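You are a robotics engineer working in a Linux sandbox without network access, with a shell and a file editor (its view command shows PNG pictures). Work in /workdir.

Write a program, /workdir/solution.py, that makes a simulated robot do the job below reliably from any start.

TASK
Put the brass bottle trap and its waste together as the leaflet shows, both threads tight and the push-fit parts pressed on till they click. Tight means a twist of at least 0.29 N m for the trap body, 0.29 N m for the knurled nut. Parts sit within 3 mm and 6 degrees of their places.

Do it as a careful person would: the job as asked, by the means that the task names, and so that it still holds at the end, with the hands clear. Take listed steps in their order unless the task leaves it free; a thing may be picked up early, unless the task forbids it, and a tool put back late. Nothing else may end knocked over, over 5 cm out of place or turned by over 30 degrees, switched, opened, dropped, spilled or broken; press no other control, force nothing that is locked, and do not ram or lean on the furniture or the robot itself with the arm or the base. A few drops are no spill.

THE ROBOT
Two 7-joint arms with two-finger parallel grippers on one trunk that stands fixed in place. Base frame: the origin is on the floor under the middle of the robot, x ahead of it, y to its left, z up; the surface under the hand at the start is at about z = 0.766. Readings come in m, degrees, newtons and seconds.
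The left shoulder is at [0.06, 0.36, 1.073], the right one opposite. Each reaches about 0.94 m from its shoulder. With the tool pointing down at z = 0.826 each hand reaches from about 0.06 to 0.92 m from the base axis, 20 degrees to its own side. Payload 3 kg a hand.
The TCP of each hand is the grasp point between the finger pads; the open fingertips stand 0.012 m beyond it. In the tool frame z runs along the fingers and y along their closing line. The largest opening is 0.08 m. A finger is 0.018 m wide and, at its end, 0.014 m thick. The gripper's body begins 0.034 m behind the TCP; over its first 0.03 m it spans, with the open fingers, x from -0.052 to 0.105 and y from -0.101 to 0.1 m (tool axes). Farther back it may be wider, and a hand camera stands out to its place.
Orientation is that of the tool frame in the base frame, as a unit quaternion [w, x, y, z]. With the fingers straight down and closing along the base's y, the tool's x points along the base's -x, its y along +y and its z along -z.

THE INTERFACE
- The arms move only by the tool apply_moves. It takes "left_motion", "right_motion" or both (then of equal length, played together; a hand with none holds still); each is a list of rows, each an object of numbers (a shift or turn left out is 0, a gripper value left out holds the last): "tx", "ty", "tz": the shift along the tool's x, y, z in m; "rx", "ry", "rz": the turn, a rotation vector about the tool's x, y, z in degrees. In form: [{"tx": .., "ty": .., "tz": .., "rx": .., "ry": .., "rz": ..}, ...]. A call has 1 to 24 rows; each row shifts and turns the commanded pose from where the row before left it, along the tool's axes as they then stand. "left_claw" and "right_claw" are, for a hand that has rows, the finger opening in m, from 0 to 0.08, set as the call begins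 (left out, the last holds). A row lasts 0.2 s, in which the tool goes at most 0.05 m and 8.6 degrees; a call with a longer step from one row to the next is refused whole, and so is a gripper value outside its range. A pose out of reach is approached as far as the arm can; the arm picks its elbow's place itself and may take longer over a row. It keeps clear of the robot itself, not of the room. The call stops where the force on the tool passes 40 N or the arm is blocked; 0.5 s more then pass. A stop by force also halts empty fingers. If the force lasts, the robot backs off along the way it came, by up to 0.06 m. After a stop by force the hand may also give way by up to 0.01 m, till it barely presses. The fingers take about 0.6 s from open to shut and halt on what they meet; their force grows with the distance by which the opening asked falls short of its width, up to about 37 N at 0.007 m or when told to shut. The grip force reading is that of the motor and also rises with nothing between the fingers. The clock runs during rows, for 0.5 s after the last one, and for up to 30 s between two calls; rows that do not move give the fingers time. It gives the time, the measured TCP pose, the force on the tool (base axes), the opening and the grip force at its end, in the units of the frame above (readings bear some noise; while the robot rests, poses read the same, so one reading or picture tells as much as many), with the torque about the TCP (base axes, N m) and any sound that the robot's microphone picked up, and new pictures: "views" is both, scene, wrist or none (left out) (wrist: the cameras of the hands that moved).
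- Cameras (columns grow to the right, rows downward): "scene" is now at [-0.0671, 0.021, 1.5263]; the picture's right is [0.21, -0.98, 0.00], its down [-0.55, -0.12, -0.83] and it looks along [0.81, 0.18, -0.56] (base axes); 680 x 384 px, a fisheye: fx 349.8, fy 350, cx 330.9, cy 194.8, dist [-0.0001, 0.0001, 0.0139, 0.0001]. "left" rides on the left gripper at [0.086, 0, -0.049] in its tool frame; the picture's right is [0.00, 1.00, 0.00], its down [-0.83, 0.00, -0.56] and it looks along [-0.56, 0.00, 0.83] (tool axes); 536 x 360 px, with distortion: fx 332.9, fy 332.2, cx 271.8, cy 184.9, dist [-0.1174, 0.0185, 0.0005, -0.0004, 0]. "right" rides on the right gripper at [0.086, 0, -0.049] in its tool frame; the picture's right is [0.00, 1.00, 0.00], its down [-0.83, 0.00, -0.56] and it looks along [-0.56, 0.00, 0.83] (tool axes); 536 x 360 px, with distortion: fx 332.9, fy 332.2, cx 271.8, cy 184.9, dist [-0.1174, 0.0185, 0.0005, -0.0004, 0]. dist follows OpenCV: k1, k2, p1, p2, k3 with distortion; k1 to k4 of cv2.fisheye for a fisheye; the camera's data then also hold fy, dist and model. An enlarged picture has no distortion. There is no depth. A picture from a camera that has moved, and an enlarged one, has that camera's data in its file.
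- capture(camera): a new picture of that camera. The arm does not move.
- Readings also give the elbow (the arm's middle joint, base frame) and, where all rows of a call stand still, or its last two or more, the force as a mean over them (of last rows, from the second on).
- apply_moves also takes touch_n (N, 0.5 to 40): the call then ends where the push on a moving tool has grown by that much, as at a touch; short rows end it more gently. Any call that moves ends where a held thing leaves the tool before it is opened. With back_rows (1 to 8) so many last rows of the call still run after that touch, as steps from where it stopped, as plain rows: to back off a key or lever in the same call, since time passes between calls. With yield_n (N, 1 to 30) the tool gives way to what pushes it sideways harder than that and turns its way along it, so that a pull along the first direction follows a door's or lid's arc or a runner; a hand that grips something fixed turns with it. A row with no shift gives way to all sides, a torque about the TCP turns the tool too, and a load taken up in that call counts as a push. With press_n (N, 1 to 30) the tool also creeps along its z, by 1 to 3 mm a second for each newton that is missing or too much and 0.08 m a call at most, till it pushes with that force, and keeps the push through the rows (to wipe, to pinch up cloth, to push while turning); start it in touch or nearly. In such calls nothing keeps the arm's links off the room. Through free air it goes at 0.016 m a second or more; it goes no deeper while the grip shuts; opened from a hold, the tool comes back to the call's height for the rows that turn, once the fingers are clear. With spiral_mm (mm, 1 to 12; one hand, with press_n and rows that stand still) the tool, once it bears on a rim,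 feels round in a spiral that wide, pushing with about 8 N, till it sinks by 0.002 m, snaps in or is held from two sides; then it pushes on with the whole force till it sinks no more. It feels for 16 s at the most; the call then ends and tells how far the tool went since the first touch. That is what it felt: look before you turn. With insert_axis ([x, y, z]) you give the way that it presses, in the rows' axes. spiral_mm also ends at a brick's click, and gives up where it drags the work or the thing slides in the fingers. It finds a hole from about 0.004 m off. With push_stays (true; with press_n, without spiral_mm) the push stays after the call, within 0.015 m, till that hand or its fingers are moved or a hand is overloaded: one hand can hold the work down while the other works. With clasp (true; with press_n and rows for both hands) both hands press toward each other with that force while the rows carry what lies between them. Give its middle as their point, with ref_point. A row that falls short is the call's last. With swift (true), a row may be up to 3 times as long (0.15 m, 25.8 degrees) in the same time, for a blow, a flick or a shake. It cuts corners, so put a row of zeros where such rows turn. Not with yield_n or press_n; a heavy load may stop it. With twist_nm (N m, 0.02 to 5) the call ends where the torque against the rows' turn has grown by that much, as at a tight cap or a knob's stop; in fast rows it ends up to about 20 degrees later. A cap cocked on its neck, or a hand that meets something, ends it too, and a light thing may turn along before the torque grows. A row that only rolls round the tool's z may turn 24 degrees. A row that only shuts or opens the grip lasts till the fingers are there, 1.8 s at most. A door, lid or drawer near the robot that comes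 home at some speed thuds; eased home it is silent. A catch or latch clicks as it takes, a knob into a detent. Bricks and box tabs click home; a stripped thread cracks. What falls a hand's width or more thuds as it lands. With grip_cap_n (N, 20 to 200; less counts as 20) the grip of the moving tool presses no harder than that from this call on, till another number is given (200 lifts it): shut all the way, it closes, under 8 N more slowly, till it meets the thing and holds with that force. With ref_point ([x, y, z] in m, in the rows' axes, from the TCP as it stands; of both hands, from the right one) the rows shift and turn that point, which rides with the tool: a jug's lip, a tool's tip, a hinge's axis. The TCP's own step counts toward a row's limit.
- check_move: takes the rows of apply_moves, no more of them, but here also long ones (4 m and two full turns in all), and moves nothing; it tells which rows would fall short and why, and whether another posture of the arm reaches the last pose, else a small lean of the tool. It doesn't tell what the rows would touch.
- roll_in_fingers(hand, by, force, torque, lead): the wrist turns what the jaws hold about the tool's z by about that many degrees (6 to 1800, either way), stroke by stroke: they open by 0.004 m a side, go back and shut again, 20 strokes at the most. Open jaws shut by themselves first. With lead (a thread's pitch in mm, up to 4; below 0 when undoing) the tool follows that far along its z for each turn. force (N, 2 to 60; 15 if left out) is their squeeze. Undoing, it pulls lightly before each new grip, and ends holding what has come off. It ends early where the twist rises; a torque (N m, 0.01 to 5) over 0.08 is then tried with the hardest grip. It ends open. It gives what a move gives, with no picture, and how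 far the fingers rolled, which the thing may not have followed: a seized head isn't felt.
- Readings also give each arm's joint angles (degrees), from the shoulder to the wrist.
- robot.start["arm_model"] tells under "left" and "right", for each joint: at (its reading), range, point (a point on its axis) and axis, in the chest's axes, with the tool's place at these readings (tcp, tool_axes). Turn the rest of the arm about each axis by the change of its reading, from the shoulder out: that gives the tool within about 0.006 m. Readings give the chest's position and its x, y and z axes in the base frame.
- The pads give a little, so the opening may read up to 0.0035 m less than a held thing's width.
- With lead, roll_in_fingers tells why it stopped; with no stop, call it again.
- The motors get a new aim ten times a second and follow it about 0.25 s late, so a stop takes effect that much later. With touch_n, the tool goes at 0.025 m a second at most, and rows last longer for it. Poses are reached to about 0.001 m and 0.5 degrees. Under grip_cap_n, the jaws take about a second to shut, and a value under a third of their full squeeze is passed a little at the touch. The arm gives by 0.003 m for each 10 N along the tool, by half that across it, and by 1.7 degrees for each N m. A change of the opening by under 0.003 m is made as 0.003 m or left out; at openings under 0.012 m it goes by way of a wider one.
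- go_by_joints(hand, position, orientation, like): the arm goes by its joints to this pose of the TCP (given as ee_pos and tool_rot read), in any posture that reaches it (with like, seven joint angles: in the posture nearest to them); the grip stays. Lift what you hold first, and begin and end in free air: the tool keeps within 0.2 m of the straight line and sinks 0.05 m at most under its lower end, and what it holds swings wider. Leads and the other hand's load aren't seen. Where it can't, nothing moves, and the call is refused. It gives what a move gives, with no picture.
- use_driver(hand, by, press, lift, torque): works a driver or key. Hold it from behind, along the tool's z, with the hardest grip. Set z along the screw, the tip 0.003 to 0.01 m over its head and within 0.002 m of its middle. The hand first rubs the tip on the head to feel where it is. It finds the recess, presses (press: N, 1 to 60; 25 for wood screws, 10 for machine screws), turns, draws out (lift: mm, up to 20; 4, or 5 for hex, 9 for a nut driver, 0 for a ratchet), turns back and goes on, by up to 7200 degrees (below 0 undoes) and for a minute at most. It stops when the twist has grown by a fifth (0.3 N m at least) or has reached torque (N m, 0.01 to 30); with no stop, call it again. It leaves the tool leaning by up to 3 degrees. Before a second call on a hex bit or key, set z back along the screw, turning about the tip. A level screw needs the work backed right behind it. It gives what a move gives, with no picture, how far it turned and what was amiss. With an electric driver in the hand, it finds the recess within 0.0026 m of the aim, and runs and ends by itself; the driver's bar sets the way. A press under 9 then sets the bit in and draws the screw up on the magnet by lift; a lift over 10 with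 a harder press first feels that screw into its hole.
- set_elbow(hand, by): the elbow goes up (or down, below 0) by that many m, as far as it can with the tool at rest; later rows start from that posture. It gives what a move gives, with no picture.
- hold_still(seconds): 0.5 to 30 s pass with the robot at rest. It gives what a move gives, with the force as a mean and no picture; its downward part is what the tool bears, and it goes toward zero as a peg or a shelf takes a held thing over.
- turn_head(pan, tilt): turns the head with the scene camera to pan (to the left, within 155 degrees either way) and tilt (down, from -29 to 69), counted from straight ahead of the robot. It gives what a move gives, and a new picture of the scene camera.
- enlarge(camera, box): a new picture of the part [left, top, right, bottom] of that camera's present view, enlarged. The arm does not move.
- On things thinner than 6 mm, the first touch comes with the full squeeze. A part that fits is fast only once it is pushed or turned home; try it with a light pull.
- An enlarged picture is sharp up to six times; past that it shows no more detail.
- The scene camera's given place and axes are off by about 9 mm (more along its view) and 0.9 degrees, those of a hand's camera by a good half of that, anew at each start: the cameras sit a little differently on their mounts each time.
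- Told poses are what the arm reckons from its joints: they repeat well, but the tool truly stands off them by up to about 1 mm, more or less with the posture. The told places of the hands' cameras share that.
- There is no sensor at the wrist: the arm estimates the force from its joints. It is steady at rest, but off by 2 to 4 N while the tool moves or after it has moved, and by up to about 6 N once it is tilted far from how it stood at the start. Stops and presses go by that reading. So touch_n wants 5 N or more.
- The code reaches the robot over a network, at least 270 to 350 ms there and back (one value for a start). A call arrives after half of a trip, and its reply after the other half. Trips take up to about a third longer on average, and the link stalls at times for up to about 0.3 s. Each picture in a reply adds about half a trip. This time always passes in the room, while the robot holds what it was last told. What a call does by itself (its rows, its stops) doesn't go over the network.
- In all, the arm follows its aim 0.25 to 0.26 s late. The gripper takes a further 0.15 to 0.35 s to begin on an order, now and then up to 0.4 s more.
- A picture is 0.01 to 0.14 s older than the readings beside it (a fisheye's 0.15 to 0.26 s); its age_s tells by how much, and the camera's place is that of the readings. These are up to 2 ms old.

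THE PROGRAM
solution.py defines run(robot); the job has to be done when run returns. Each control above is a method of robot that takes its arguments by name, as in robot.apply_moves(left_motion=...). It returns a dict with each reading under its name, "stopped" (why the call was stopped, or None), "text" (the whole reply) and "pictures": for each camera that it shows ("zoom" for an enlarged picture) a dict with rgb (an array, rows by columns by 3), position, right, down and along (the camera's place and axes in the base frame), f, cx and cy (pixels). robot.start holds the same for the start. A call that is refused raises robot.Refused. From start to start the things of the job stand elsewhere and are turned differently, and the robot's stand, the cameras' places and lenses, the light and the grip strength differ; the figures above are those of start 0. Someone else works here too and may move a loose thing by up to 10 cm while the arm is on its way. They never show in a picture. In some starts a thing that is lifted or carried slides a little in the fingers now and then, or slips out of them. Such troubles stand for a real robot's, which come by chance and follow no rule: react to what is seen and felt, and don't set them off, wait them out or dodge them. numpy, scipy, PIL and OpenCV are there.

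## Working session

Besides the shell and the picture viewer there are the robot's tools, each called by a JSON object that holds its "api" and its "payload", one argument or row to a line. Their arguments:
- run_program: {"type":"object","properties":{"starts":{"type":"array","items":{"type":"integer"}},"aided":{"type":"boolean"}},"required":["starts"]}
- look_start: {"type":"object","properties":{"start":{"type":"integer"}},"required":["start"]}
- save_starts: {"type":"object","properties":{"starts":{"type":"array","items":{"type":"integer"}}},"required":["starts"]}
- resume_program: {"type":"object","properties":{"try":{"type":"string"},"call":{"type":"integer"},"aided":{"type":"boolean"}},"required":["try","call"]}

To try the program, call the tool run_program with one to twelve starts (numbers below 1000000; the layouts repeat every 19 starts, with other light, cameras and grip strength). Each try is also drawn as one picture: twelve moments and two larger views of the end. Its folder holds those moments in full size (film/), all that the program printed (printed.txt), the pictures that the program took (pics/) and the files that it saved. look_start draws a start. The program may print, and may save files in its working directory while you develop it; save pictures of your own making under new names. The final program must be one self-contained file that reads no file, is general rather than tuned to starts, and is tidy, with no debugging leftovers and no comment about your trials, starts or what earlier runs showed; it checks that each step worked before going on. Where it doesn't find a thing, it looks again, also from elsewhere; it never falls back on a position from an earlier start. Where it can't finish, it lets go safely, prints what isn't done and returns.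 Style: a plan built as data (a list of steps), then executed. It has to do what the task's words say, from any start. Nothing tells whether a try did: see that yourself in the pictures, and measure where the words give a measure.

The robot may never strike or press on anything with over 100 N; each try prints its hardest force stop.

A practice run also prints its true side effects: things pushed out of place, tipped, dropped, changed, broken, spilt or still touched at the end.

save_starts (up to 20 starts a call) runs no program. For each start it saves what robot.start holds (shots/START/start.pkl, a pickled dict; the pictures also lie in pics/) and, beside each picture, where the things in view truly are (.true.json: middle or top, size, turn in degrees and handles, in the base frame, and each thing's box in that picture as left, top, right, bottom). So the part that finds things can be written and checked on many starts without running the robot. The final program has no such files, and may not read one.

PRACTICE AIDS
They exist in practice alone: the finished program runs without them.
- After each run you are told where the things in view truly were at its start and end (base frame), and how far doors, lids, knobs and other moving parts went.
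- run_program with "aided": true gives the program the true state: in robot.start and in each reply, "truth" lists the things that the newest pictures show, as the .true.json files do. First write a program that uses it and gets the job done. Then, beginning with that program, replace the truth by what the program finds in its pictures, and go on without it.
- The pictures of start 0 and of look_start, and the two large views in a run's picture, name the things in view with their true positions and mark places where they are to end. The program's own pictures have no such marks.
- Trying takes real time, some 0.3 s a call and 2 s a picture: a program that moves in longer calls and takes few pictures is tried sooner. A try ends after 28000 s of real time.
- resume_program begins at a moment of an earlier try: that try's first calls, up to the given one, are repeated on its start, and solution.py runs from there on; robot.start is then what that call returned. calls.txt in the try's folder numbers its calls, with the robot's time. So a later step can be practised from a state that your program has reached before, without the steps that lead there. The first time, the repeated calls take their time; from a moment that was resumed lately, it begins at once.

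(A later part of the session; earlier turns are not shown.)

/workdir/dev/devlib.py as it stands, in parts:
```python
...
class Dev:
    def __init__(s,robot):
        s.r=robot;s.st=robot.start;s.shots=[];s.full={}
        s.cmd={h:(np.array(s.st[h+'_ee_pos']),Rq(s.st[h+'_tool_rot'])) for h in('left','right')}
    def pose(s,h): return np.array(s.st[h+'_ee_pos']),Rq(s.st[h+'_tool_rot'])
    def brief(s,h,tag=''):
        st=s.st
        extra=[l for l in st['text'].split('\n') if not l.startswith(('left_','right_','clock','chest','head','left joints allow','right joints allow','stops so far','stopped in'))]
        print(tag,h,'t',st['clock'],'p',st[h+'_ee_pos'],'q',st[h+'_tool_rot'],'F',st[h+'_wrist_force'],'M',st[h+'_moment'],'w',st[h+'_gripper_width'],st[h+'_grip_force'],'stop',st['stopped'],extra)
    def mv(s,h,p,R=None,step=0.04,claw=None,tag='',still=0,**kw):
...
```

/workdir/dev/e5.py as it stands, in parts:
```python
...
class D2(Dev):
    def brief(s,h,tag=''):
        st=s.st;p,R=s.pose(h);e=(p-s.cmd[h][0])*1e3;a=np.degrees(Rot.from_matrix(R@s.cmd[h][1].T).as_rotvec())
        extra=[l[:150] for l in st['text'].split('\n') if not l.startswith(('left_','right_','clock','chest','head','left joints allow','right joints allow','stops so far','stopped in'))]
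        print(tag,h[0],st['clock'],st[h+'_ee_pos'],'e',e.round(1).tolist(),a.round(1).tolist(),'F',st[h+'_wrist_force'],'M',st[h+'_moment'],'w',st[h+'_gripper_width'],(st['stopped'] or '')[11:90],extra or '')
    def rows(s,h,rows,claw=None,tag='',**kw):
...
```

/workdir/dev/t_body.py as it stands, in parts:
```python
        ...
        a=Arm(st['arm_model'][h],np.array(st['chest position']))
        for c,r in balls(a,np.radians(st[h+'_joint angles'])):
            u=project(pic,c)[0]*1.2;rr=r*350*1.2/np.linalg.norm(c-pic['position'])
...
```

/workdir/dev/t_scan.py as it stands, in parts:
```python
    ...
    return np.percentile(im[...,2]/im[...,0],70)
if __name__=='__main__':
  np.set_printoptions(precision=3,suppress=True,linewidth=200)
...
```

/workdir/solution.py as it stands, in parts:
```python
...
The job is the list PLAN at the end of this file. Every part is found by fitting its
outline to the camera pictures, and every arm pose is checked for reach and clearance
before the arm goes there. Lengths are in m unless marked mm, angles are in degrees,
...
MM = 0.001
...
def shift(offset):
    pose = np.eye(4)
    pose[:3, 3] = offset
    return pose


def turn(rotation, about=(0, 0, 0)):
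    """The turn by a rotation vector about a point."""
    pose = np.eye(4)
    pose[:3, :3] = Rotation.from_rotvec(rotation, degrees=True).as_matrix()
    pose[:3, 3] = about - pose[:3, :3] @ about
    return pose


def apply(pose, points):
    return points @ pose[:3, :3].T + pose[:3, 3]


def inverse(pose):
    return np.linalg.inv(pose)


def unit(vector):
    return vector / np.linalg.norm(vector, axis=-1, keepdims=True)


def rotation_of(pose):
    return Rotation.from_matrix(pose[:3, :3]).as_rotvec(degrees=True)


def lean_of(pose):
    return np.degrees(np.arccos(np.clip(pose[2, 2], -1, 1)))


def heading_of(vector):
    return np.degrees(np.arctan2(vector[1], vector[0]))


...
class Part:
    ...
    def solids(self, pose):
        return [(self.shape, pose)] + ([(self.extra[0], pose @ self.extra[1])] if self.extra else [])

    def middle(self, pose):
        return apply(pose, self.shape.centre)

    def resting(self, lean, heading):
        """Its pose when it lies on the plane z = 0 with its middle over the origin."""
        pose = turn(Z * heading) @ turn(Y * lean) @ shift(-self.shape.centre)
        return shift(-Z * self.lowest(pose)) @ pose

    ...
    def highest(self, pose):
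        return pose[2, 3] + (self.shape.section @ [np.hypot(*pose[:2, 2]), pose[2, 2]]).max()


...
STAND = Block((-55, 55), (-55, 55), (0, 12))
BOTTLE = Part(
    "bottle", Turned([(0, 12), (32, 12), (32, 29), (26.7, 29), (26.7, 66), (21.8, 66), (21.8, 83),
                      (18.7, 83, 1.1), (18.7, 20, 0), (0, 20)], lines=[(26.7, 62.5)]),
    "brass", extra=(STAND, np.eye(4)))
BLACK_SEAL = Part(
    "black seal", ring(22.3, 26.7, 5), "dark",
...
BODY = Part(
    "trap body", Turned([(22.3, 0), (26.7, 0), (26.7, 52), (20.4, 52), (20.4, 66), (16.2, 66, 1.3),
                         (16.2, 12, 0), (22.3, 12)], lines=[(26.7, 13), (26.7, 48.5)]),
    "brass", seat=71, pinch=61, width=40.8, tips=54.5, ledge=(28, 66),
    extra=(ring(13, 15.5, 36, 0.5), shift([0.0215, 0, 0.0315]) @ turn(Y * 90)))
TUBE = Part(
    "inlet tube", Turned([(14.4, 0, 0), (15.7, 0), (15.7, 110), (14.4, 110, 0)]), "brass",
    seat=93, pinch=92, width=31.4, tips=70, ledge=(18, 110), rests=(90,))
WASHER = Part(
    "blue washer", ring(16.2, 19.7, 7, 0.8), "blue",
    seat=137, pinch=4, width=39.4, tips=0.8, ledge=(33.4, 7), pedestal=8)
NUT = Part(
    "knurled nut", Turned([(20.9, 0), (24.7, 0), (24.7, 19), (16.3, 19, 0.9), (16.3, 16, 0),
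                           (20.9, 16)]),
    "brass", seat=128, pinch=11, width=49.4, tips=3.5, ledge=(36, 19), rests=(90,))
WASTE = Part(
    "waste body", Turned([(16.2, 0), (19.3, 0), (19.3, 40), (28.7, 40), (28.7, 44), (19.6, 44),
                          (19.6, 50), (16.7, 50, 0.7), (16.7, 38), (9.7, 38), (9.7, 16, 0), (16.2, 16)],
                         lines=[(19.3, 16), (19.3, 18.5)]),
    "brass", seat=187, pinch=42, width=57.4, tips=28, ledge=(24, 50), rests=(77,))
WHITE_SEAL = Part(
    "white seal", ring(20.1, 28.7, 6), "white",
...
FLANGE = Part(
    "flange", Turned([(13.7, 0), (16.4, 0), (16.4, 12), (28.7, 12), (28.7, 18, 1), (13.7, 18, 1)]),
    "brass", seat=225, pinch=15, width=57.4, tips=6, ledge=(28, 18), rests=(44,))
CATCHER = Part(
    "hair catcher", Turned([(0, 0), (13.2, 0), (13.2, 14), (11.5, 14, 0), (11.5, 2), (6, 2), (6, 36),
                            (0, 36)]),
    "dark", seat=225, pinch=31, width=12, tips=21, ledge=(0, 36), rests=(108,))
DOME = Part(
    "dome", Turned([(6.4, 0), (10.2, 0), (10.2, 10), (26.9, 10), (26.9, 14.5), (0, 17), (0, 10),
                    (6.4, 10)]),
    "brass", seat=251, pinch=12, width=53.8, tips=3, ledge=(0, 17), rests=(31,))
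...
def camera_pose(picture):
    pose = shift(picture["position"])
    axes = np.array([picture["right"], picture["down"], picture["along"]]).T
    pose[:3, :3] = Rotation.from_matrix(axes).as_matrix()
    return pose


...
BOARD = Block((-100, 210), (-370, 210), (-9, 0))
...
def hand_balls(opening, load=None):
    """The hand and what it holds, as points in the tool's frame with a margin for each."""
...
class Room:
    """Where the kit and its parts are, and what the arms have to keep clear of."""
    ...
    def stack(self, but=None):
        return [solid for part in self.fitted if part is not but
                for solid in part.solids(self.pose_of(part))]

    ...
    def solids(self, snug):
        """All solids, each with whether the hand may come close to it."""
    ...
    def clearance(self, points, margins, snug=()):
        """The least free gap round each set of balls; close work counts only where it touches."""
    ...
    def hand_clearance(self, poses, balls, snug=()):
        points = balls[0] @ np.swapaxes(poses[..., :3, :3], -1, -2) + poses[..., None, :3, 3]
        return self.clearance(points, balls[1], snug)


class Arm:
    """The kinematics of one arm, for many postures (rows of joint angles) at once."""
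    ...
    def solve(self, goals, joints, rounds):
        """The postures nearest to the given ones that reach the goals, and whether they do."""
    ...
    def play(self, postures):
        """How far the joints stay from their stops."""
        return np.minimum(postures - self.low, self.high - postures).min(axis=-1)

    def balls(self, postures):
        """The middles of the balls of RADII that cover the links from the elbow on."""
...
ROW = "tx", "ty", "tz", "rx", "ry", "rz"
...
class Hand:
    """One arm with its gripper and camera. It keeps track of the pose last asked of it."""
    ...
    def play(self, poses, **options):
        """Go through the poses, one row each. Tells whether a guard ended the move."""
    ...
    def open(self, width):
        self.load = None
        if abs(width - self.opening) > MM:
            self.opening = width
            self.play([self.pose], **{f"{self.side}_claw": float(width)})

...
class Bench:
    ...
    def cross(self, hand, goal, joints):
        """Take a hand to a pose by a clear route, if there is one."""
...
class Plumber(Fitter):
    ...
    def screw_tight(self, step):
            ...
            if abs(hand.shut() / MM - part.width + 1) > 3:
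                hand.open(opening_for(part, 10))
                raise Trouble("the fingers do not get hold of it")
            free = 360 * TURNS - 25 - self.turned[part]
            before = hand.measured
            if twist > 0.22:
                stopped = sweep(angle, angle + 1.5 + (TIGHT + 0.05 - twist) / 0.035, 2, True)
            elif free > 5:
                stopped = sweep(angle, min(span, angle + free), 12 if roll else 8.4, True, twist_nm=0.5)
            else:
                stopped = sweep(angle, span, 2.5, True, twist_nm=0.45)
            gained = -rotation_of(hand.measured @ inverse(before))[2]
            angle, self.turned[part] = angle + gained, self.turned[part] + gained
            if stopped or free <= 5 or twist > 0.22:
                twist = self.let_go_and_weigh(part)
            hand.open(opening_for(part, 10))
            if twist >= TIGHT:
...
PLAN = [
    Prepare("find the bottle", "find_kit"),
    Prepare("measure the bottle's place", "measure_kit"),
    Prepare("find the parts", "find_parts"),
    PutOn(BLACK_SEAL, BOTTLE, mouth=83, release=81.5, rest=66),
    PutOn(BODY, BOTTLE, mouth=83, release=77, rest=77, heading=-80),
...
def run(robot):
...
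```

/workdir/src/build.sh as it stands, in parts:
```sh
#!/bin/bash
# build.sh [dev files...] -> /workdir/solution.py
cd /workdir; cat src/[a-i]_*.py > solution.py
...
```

```bash
cd /workdir; wc -l src/*.py | tail -12; cat > dev/mock.py <<'E'
"""crude local stand-in for the simulator: python3 mock.py START [move=PART] [slip=PART]"""
import sys,pickle,time,json
src=open('/workdir/solution.py').read()
exec(compile(src,'/workdir/solution.py','exec'),globals())
np.set_printoptions(precision=3,suppress=True,linewidth=200)
BB={(0,2):(.583,.125),(1,4,10):(.583,.075),(3,):(.583,-.025),(5,11):(.683,.025),(6,12):(.683,.125),(7,13,16):(.583,.025),(8,14,17):(.633,.075),(9,15,18):(.683,.075)}
HOME={BLACK_SEAL:(-.055,.135),WASHER:(.022,.145),BODY:(.1,.1645),TUBE:(.175,.11),CATCHER:(.035,-.115),NUT:(.037,-.19),WASTE:(-.05,-.125),WHITE_SEAL:(-.05,-.215),FLANGE:(-.05,-.305),DOME:(.037,-.28)}
COL={'brass':(200,150,50),'blue':(40,80,170),'white':(235,235,235),'dark':(45,45,45)}
class Mock:
    class Refused(Exception): pass
    def __init__(s,n,opts):
        s.start=st=pickle.load(open(f'/workdir/shots/{n}/start.pkl','rb'));s.B=np.r_[[v for k,v in BB.items() if n%19 in k][0],.775];s.opts=opts
        s.P={p:shift(s.B+[*xy,p.pedestal*MM])@turn(Z*-90) for p,xy in HOME.items()};s.P[BOTTLE]=shift(s.B)
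        if n%19==1: s.P[CATCHER]=shift([.432,.1,.766])@CATCHER.resting(108,float(opts.get('h',178)))
        if n%19==2: s.P[TUBE]=shift([.428,.088,.766])@TUBE.resting(90,float(opts.get('h',0)))
        if 'dome31' in opts: s.P[DOME]=shift(s.B+[.035,-.27,0])@DOME.resting(31,float(opts['dome31']))
        s.H={h:Hand(s,h) for h in('left','right')};s.pose={h:s.H[h].measured for h in s.H};s.q={h:s.H[h].joints for h in s.H};s.w={h:.08 for h in s.H};s.held={h:None for h in s.H}
        s.head=camera_pose(st['pictures']['scene']);s.t=0;s.n=0;s.on=set();s.turned={BODY:0,NUT:0};s.M=0;s.rng=np.random.default_rng(n)
        s.err={c:shift(s.rng.normal(0,.003,3))@turn(s.rng.normal(0,.3,3)) for c in('left','right','scene')}
        s.room=Room(shift(s.B));s.worst=1
    def reply(s,stop=None,text=''):
        r=dict(stopped=stop,text=text,clock=s.t,pictures={});s.n+=1
        for h in s.H:
            r.update({h+'_ee_pos':s.pose[h][:3,3].round(4).tolist(),h+'_tool_rot':np.roll(Rotation.from_matrix(s.pose[h][:3,:3]).as_quat(),1).tolist(),h+'_gripper_width':s.w[h],h+'_joint angles':s.q[h].tolist(),h+'_moment':[0,0,s.M],h+'_wrist_force':[0,0,0],h+'_grip_force':0})
        return r
    def pic(s,T,**k): return dict(position=T[:3,3],right=T[:3,0],down=T[:3,1],along=T[:3,2],**k)
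    def turn_head(s,pan,tilt):
        s.head=shift([-.077,0,1.503])@turn(Z*pan)@turn(Y*tilt)@np.array([[0,0,1,0],[-1,0,0,0],[0,-1,0,0],[0,0,0,1.]]);r=s.reply();r['pictures']['scene']=s.pic(s.head);s.t+=2;return r
    def enlarge(s,camera,box):
        L=s.start['pictures'][camera];T=s.head if camera=='scene' else s.pose[camera]@s.H[camera].mount
        c=np.array([(u,v) for u in(box[0],box[2]) for v in(box[1],box[3])],float);d=np.array([[box[0]-L['cx'],box[1]-L['cy']],[box[2]-L['cx'],box[3]-L['cy']]])/L['f']
        if camera=='scene': d=np.tan(d)
        W=L['rgb'].shape[1];f=W/(d[1]-d[0]).max();size=((d[1]-d[0])*f).astype(int);cc=-d[0]*f;C=inverse(T@s.err[camera]);im=np.full((size[1]*2,size[0]*2,3),170,np.uint8)
        def px(P): l=apply(C,P);return (2*(cc+f*l[...,:2]/np.maximum(l[...,2:],.01))+.5)*8,l
        def top(b,col): cv2.fillConvexPoly(im,px(s.B+np.array([[b.low[0],b.low[1],b.high[2]],[b.low[0],b.high[1],b.high[2]],b.high,[b.high[0],b.low[1],b.high[2]]]))[0].clip(-1e6,1e6).astype(np.int32),col,shift=3)
        top(BOARD,(190,150,105));top(STAND,(70,70,72));Q=[]
        for p,T_ in s.P.items():
            for sh,pose in p.solids(T_):
                if sh is STAND: continue
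                sec=[a+(b-a)*i/k for a,b in zip(sh.section,np.roll(sh.section,-1,0)) for k in[int(np.linalg.norm(b-a)/.004)+1] for i in range(k)];sec=np.array(sec+sec[:1]);an=np.linspace(0,2*np.pi,41)
                G=apply(pose,np.stack([sec[:,:1]*np.cos(an),sec[:,:1]*np.sin(an),sec[:,1:]+0*an],-1));q=np.stack([G[:-1,:-1],G[:-1,1:],G[1:,1:],G[1:,:-1]],2).reshape(-1,4,3)
                nn=unit(np.cross(q[:,2]-q[:,0],q[:,3]-q[:,1])+1e-15);u,l=px(q);ok=(l[...,2].min(1)>.02)&((nn*(T[:3,3]-q[:,0])).sum(1)>0)
                Q+=[(-np.linalg.norm(l[i].mean(0)),u[i],np.array(COL[p.colour])*(.72+.28*nn[i]@unit(np.array([-.3,.2,1])))*(.5+.5*(nn[i,2]>.5))**.6) for i in np.nonzero(ok)[0]]
        for _,u,col in sorted(Q,key=lambda a:a[0]): cv2.fillConvexPoly(im,u.clip(-1e6,1e6).astype(np.int32),col.tolist(),shift=3)
        im=cv2.resize(im,tuple(size),interpolation=cv2.INTER_AREA);im=(im*[1,.97,.9]+s.rng.normal(0,1,im.shape)).clip(0,255).astype(np.uint8)
        s.t+=.5;s.n+=1;return dict(pictures={'zoom':s.pic(T,rgb=im,f=f,cx=cc[0],cy=cc[1])})
    def check(s,h,what):
        s.room.loose={p:T for p,T in s.P.items() if not(s.held[h] and p is s.held[h][0]) and p is not BOTTLE}
        g=s.room.hand_clearance(s.pose[h][None],hand_balls(s.w[h]),list(s.P))[0];a=s.room.clearance(s.H[h].arm.balls(s.q[h][None]),Arm.RADII)[0]
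        if min(g+.0035,a+.005)<0 or s.H[h].arm.play(s.q[h])<4: print('  !! %s hand %.1f arm %.1f play %.0f'%(what,g*1e3,a*1e3,s.H[h].arm.play(s.q[h])),s.pose[h][:3,3]-s.B)
    def go_by_joints(s,hand,position,orientation,like):
        h=hand;T=shift(position);T[:3,:3]=Rotation.from_quat(np.roll(orientation,-1)).as_matrix();s.pose[h]=T;q,ok=s.H[h].arm.solve(T[None],np.array([like]),10);assert ok[0];s.q[h]=q[0];s.t+=3.2;s.carry(h);s.check(h,'gj');return s.reply(s.slip(h))
    def carry(s,h):
        if s.held[h]: s.P[s.held[h][0]]=s.pose[h]@s.held[h][1]
    def slip(s,h):
        if s.held[h] and s.opts.get('slip')==s.held[h][0].name and s.pose[h][2,3]>.9:
            p=s.held[h][0];del s.opts['slip'];s.held[h]=None;s.w[h]=0;s.P[p]=shift(s.B+[-.16,-.1,-.009])@p.resting((p.rests+(0,))[0],float(s.opts.get('h',40)));return 'the held thing left the tool'
        if s.held[h] and s.opts.get('slide')==s.held[h][0].name and s.pose[h][2,3]>.9:
            del s.opts['slide'];s.held[h]=(s.held[h][0],shift([.002,0,.003])@turn(Y*9)@s.held[h][1]);s.carry(h)
    def apply_moves(s,**k):
        h='left' if 'left_motion' in k else 'right';rows=k[h+'_motion'];assert 0<len(rows)<25;text='';stop=None;s.t+=.9
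        if h+'_claw' in k:
            w=k[h+'_claw'];s.t+=.6;s.M=0
            if s.held[h] and w>0:
                p=s.held[h][0];s.held[h]=None;T=s.P[p];off=np.linalg.norm((T[:3,3]-s.B)[:2])
                if off<.01 and p not in s.on:
                    print('  mock: released',p.name,'off %.2f lean %.1f z %.1f'%(off*1e3,lean_of(T),(T[2,3]-.775)*1e3));s.on.add(p);text='heard: snap'
                    rest=[t.rest for t in PLAN if isinstance(t,PutOn) and t.part is p][0];s.P[p]=shift(s.B+Z*rest*MM)@turn(Z*heading_of(T[:3,0]))
                    if s.opts.get('cock')==p.name: s.P[p]=shift(Z*.009)@s.P[p]@turn(Y*-12);s.cocked=(p,rest)
            s.w[h]=w
            if w==0:
                for p,T in s.P.items():
                    l=apply(inverse(T),s.pose[h][:3,3]);r=np.hypot(*l[:2])
                    if p.width and abs(r-p.wall*MM)<.009 and -.002<l[2]-p.pinch*MM<.013 and not(p in s.on and p not in s.turned):
                        s.w[h]=p.width*MM-.0007;rel=inverse(s.pose[h])@T;dy=apply(rel,Z*p.pinch*MM)[1]-p.wall*MM
                        s.held[h]=(p,shift(-Y*dy*(p not in s.on))@rel)
                        if p not in s.on: print('  mock: gripped',p.name,h,'dy %.2f'%(dy*1e3),'tool lean %.0f'%(180-lean_of(s.pose[h])),'q',s.q[h].round())
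        for r in rows:
            v=np.array([r[a] for a in ROW]);roll=abs(v[3:5]).max()<.01
            if np.linalg.norm(v[:3])>.05 or np.linalg.norm(v[3:])>(24 if roll else 8.6): raise s.Refused('row too long %s'%v)
            T=s.pose[h]@shift(v[:3])@turn(v[3:]);s.t+=.2;tip=apply(T,Z*.012)-s.B
            if 'touch_n' in k:
                lack=0
                if len(s.on)==0 and np.hypot(*tip[:2])<.03: lack=.083-tip[2]
                if s.held[h] and np.hypot(*((T@s.held[h][1])[:2,3]-s.B[:2]))<.01:
                    st=[t for t in PLAN if isinstance(t,PutOn) and t.part is s.held[h][0]][0];lack=(st.release if st.part.wall else st.rest)*MM+.775-(T@s.held[h][1])[2,3]
                if not s.held[h] and s.w[h]<.05 and k['touch_n']>11:
                    if hasattr(s,'cocked'): s.P[s.cocked[0]]=shift(s.B+Z*s.cocked[1]*MM)
                    lack=max([p.highest(s.P[p]) for p in s.on if p is not TUBE],default=0)-.775-tip[2]
                if lack>0 and T[2,3]<s.pose[h][2,3]: T=shift(Z*lack)@T;stop="as was asked; row's line"
            if s.held[h] and s.held[h][0] in s.on and s.held[h][0] in s.turned:
                p=s.held[h][0];d=-rotation_of(T@inverse(s.pose[h]))[2];s.turned[p]+=d;s.M=max(0,.18+.035*(s.turned[p]-1080))
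                s.P[p]=shift(-Z*d*.002/360)@s.P[p]@turn(-Z*d)
                if s.M>k.get('twist_nm',9): stop='the torque grew by the amount asked'
                s.pose[h]=T
            else: s.pose[h]=T;s.carry(h)
            q,ok=s.H[h].arm.solve(T[None],s.q[h][None],5);s.q[h]=q[0]
            if not ok[0]: print('  !! out of reach',T[:3,3])
            if s.t>9: s.check(h,'row')
            m=s.opts.get('move')
            for p in s.P:
                if p.name==m and np.linalg.norm(p.middle(s.P[p])-T[:3,3])<.07: s.P[p]=shift([-.035,.03,0]-Z*p.pedestal*MM)@s.P[p];del s.opts['move'];print('  mock: moved')
            stop=stop or s.slip(h)
            if stop: break
        return s.reply(stop,text)
if __name__=='__main__':
    m=Mock(int(sys.argv[1]),dict(a.replace('_',' ').split('=') for a in sys.argv[2:]));t0=time.time()
    _a=attempt
    def attempt(p,step):
        r=_a(p,step);print('%-50s'%step.words,r,'sim %.0f calls %d cpu %.0f'%(m.t,m.n,time.time()-t0),'kit',(p.room.kit[:3,3]-m.B)*1e3 if p.room else '',flush=True);return r
    run(m);print(m.turned)if 0 else print('turned',list(m.turned.values()),'body heading',heading_of(m.P[BODY][:3,0]))
E
cd dev; timeout 550 python3 mock.py 0
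```

```text
   72 src/a_head.py
  183 src/b_parts.py
  242 src/c_vision.py
  232 src/d_room.py
  130 src/e_hand.py
  235 src/f_job.py
  252 src/g_fit.py
  101 src/h_screw.py
   93 src/i_plan.py
 1540 total
find the bottle                                    True sim 8 calls 4 cpu 10 kit [ 15.068  -7.929 -12.   ]
measure the bottle's place                         True sim 50 calls 26 cpu 31 kit [-0.008  0.073 -0.4  ]
find the parts                                     True sim 57 calls 30 cpu 59 kit [-0.008  0.073 -0.4  ]
  mock: gripped black seal left dy 0.09 tool lean 0 q [ 15.  20.  -0. 142.   0.  18. -15.]
  mock: released black seal off 0.09 lean 0.9 z 81.5
put the black seal on the bottle                   True sim 84 calls 48 cpu 73 kit [-0.117  0.03  -0.4  ]
  mock: gripped trap body left dy -0.10 tool lean 0 q [ 18.  32. -12. 110.  11.  39. -27.]
  mock: released trap body off 0.10 lean 0.2 z 77.0
put the trap body on the bottle                    True sim 111 calls 66 cpu 91 kit [-0.168 -0.19  -0.4  ]
Trying to screw the trap body tight: neither hand can get there
Trying to screw the trap body tight: neither hand can get there
Trying to screw the trap body tight: neither hand can get there
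Trying to screw the trap body tight: neither hand can get there
Trying to screw the trap body tight: neither hand can get there
screw the trap body tight                          False sim 111 calls 66 cpu 100 kit [-0.168 -0.19  -0.4  ]
take the hands clear                               True sim 114 calls 67 cpu 100 kit [-0.168 -0.19  -0.4  ]
Not done: screw the trap body tight; put the inlet tube on the trap body; put the blue washer on the inlet tube; put the knurled nut on the inlet tube; screw the knurled nut tight; put the waste body on the inlet tube till it clicks; put the white seal on the waste body; put the flange on the waste body till it clicks; put the hair catcher on the flange; put the dome on the hair catcher till it clicks
turned [0, 0] body heading 171.80723782236527
```

```bash
cd /workdir; wc -l src/*.py; cat src/build.sh; cat src/a_head.py src/b_parts.py
```

```text
   72 src/a_head.py
  183 src/b_parts.py
  242 src/c_vision.py
  232 src/d_room.py
  130 src/e_hand.py
  235 src/f_job.py
  252 src/g_fit.py
  101 src/h_screw.py
   93 src/i_plan.py
 1540 total
#!/bin/bash
# build.sh [dev files...] -> /workdir/solution.py
cd /workdir; cat src/[a-i]_*.py > solution.py
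for f in "$@"; do echo >> solution.py; cat dev/$f >> solution.py; done
python3 -m py_compile solution.py && wc -l solution.py
"""Put the brass bottle trap and its waste together as the leaflet shows.

The job is the list PLAN at the end of this file. Every part is found by fitting its
outline to the camera pictures, and every arm pose is checked for reach and clearance
before the arm goes there. Lengths are in m unless marked mm, angles are in degrees,
and a pose is a 4 x 4 matrix in the base frame.
"""
import itertools
from dataclasses import dataclass, replace

import cv2
import numpy as np
from scipy.optimize import least_squares
from scipy.spatial.transform import Rotation

MM = 0.001
X, Y, Z = np.eye(3)


class Trouble(Exception):
    """A step did not work; it may be tried again."""


# ---------------------------------------------------------------- poses

def shift(offset):
    pose = np.eye(4)
    pose[:3, 3] = offset
    return pose


def turn(rotation, about=(0, 0, 0)):
    """The turn by a rotation vector about a point."""
    pose = np.eye(4)
    pose[:3, :3] = Rotation.from_rotvec(rotation, degrees=True).as_matrix()
    pose[:3, 3] = about - pose[:3, :3] @ about
    return pose


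def apply(pose, points):
    return points @ pose[:3, :3].T + pose[:3, 3]


def inverse(pose):
    return np.linalg.inv(pose)


def unit(vector):
    return vector / np.linalg.norm(vector, axis=-1, keepdims=True)


def rotation_of(pose):
    return Rotation.from_matrix(pose[:3, :3]).as_rotvec(degrees=True)


def lean_of(pose):
    return np.degrees(np.arccos(np.clip(pose[2, 2], -1, 1)))


def heading_of(vector):
    return np.degrees(np.arctan2(vector[1], vector[0]))


def wrapped(angle):
    return (angle + 180) % 360 - 180


def tool_pose(position, yaw=0.0, tilt=0.0):
    """Fingers down and the camera behind them; a tilt swings the fingers forward."""
    return shift(position) @ turn(Z * yaw) @ turn(Y * (180 - tilt))


# ---------------------------------------------------------------- the parts

def circle(radius, step):
    """Directions to points that lie a step apart on a circle."""
    angle = np.arange(0, 2 * np.pi, step / radius)
    return np.c_[np.cos(angle), np.sin(angle), 0 * angle]


class Turned:
    """A round solid, from its section: (radius, height[, chamfer]) in mm, anticlockwise."""

    def __init__(self, section, lines=()):
        corners = np.array([corner[:2] for corner in section], float)
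        points = []
        for i, corner in enumerate(corners):
            back, on = corners[i - 1] - corner, corners[(i + 1) % len(corners)] - corner
            chamfer = section[i][2] if len(section[i]) > 2 else 0.5
            if chamfer and corner[0] and back[0] * on[1] < back[1] * on[0]:
                points += [corner + chamfer * unit(back), corner + chamfer * unit(on)]
            else:
                points.append(corner)
        points = np.array(points)
        self.section = points * MM
        self.circles = [c * MM for c in np.array([*points, *lines]) if c[0]]
        self.radius, self.height = self.section.max(axis=0)
        self.centre, self.reach = Z * self.height / 2, np.hypot(self.radius, self.height / 2)
        mask = np.zeros((1300, 400), np.uint8)
        cv2.fillPoly(mask, [np.round(points * 10 + [0, 100]).astype(np.int32)], 1)
        self.mask = cv2.erode(mask, np.ones((3, 3))).astype(bool)
        self.field = cv2.distanceTransform(1 - mask, cv2.DIST_L2, 5) * MM / 10

    @staticmethod
    def cells(points):
        """The nearest cells of the section's grid, and how far off that grid the points are."""
        across, up = np.hypot(points[..., 0], points[..., 1]) * 1e4 + 0.5, points[..., 2] * 1e4 + 100.5
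        columns, rows = np.minimum(across, 399), np.clip(up, 0, 1299)
        return (rows.astype(int), columns.astype(int)), (across - columns, up - rows)

    def holds(self, points):
        return self.mask[self.cells(points)[0]]

    def distance(self, points):
        cells, beyond = self.cells(points)
        return np.hypot(self.field[cells], np.hypot(*beyond) * MM / 10)

    def skin(self, step):
        """Points all over its surface."""
        circles = []
        for one, other in zip(self.section, np.roll(self.section, -1, axis=0)):
            count = int(np.linalg.norm(other - one) / step + 0.8)
            circles += [one + (other - one) * (i + 0.5) / count for i in range(count)]
        return np.vstack([circle(radius, step) * radius + Z * height
                          for radius, height in circles if radius])

    def edges(self, eye, step):
        """Points on the circles and on the flanks seen from eye, with their tangents."""
        points, tangents = [], []
        for radius, height in self.circles:
            ways = circle(radius, step)
            points.append(ways * radius + Z * height)
            tangents.append(np.cross(Z, ways))
        for (radius, low), (other, high) in zip(self.section, np.roll(self.section, -1, axis=0)):
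            if radius == other and high > low + step and np.hypot(*eye[:2]) > radius > 0:
                heights = np.arange(low + step / 2, high, step / 2)[:, None]
                for side in (1, -1):
                    angle = np.arctan2(eye[1], eye[0]) + side * np.arccos(radius / np.hypot(*eye[:2]))
                    points.append(radius * (np.cos(angle) * X + np.sin(angle) * Y) + heights * Z)
                    tangents.append(np.ones_like(heights) * Z)
        return np.vstack(points), np.vstack(tangents)


class Block:
    """A box, from its extents along x, y and z in mm."""

    def __init__(self, *extents):
        self.low, self.high = np.array(extents).T * MM
        self.centre, self.reach = (self.low + self.high) / 2, np.linalg.norm(self.high - self.low) / 2

    def holds(self, points):
        return ((points > self.low) & (points < self.high - MM / 5)).all(axis=-1)

    def distance(self, points):
        beyond = np.maximum(self.low - points, points - self.high)
        return np.linalg.norm(np.maximum(beyond, 0), axis=-1) + np.minimum(beyond.max(axis=-1), 0)

    def skin(self, step):
        """Points all over its surface."""
        ticks = [np.linspace(a, b, int((b - a) / step) + 2) for a, b in zip(self.low, self.high)]
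        points = np.array(list(itertools.product(*ticks)))
        return points[((points == self.low) | (points == self.high)).any(axis=1)]

    def edges(self, eye, step):
        """Points on the edges of its top face, with their tangents."""
        points, tangents = [], []
        for axis, way in enumerate((X, Y)):
            along = np.arange(0, self.high[axis] - self.low[axis], step)[:, None]
            points += [self.high - along * way, np.r_[self.low[:2], self.high[2]] + along * way]
            tangents += [np.ones_like(along) * way] * 2
        return np.vstack(points), np.vstack(tangents)


@dataclass(eq=False)
class Part:
    """A part of the kit. Its frame has the origin in its foot and z along its axis. Sizes in mm."""
    name: str
    shape: Turned
    colour: str
    seat: float = 0         # height of its foot over the board in the finished trap
    pinch: float = 0        # height at which the fingers take it
    width: float = 0        # its width there
    tips: float = 0         # height under which the fingertips may not reach
    wall: float = 0         # for a soft ring, which is taken by its wall: the wall's radius
    ledge: tuple = (0, 0)   # to press it down: the fingers' opening and the height they bear on
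    pedestal: float = 0     # height of the pedestal it is laid out on
    rests: tuple = ()       # leans at which it can come to rest other than upright
    extra: tuple = ()       # a piece that is not round about its axis: shape and pose

    def solids(self, pose):
        return [(self.shape, pose)] + ([(self.extra[0], pose @ self.extra[1])] if self.extra else [])

    def middle(self, pose):
        return apply(pose, self.shape.centre)

    def resting(self, lean, heading):
        """Its pose when it lies on the plane z = 0 with its middle over the origin."""
        pose = turn(Z * heading) @ turn(Y * lean) @ shift(-self.shape.centre)
        return shift(-Z * self.lowest(pose)) @ pose

    def lowest(self, pose):
        return pose[2, 3] + (self.shape.section @ [-np.hypot(*pose[:2, 2]), pose[2, 2]]).min()

    def highest(self, pose):
        return pose[2, 3] + (self.shape.section @ [np.hypot(*pose[:2, 2]), pose[2, 2]]).max()


def ring(inner, outer, height, mouth=0.9):
    return Turned([(inner, 0, mouth), (outer, 0), (outer, height), (inner, height)])


STAND = Block((-55, 55), (-55, 55), (0, 12))
BOTTLE = Part(
    "bottle", Turned([(0, 12), (32, 12), (32, 29), (26.7, 29), (26.7, 66), (21.8, 66), (21.8, 83),
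                      (18.7, 83, 1.1), (18.7, 20, 0), (0, 20)], lines=[(26.7, 62.5)]),
    "brass", extra=(STAND, np.eye(4)))
BLACK_SEAL = Part(
    "black seal", ring(22.3, 26.7, 5), "dark",
    seat=66, pinch=4, width=4.9, tips=2.8, wall=23.6, ledge=(45.4, 5), pedestal=8)
BODY = Part(
    "trap body", Turned([(22.3, 0), (26.7, 0), (26.7, 52), (20.4, 52), (20.4, 66), (16.2, 66, 1.3),
                         (16.2, 12, 0), (22.3, 12)], lines=[(26.7, 13), (26.7, 48.5)]),
    "brass", seat=71, pinch=61, width=40.8, tips=54.5, ledge=(28, 66),
    extra=(ring(13, 15.5, 36, 0.5), shift([0.0215, 0, 0.0315]) @ turn(Y * 90)))
TUBE = Part(
    "inlet tube", Turned([(14.4, 0, 0), (15.7, 0), (15.7, 110), (14.4, 110, 0)]), "brass",
    seat=93, pinch=92, width=31.4, tips=70, ledge=(18, 110), rests=(90,))
WASHER = Part(
    "blue washer", ring(16.2, 19.7, 7, 0.8), "blue",
    seat=137, pinch=4, width=39.4, tips=0.8, ledge=(33.4, 7), pedestal=8)
NUT = Part(
    "knurled nut", Turned([(20.9, 0), (24.7, 0), (24.7, 19), (16.3, 19, 0.9), (16.3, 16, 0),
                           (20.9, 16)]),
    "brass", seat=128, pinch=11, width=49.4, tips=3.5, ledge=(36, 19), rests=(90,))
WASTE = Part(
    "waste body", Turned([(16.2, 0), (19.3, 0), (19.3, 40), (28.7, 40), (28.7, 44), (19.6, 44),
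                          (19.6, 50), (16.7, 50, 0.7), (16.7, 38), (9.7, 38), (9.7, 16, 0), (16.2, 16)],
                         lines=[(19.3, 16), (19.3, 18.5)]),
    "brass", seat=187, pinch=42, width=57.4, tips=28, ledge=(24, 50), rests=(77,))
WHITE_SEAL = Part(
    "white seal", ring(20.1, 28.7, 6), "white",
    seat=231, pinch=5, width=8.9, tips=2.8, wall=23.6, ledge=(42, 6), pedestal=8)
FLANGE = Part(
    "flange", Turned([(13.7, 0), (16.4, 0), (16.4, 12), (28.7, 12), (28.7, 18, 1), (13.7, 18, 1)]),
    "brass", seat=225, pinch=15, width=57.4, tips=6, ledge=(28, 18), rests=(44,))
CATCHER = Part(
    "hair catcher", Turned([(0, 0), (13.2, 0), (13.2, 14), (11.5, 14, 0), (11.5, 2), (6, 2), (6, 36),
                            (0, 36)]),
    "dark", seat=225, pinch=31, width=12, tips=21, ledge=(0, 36), rests=(108,))
DOME = Part(
    "dome", Turned([(6.4, 0), (10.2, 0), (10.2, 10), (26.9, 10), (26.9, 14.5), (0, 17), (0, 10),
                    (6.4, 10)]),
    "brass", seat=251, pinch=12, width=53.8, tips=3, ledge=(0, 17), rests=(31,))
```

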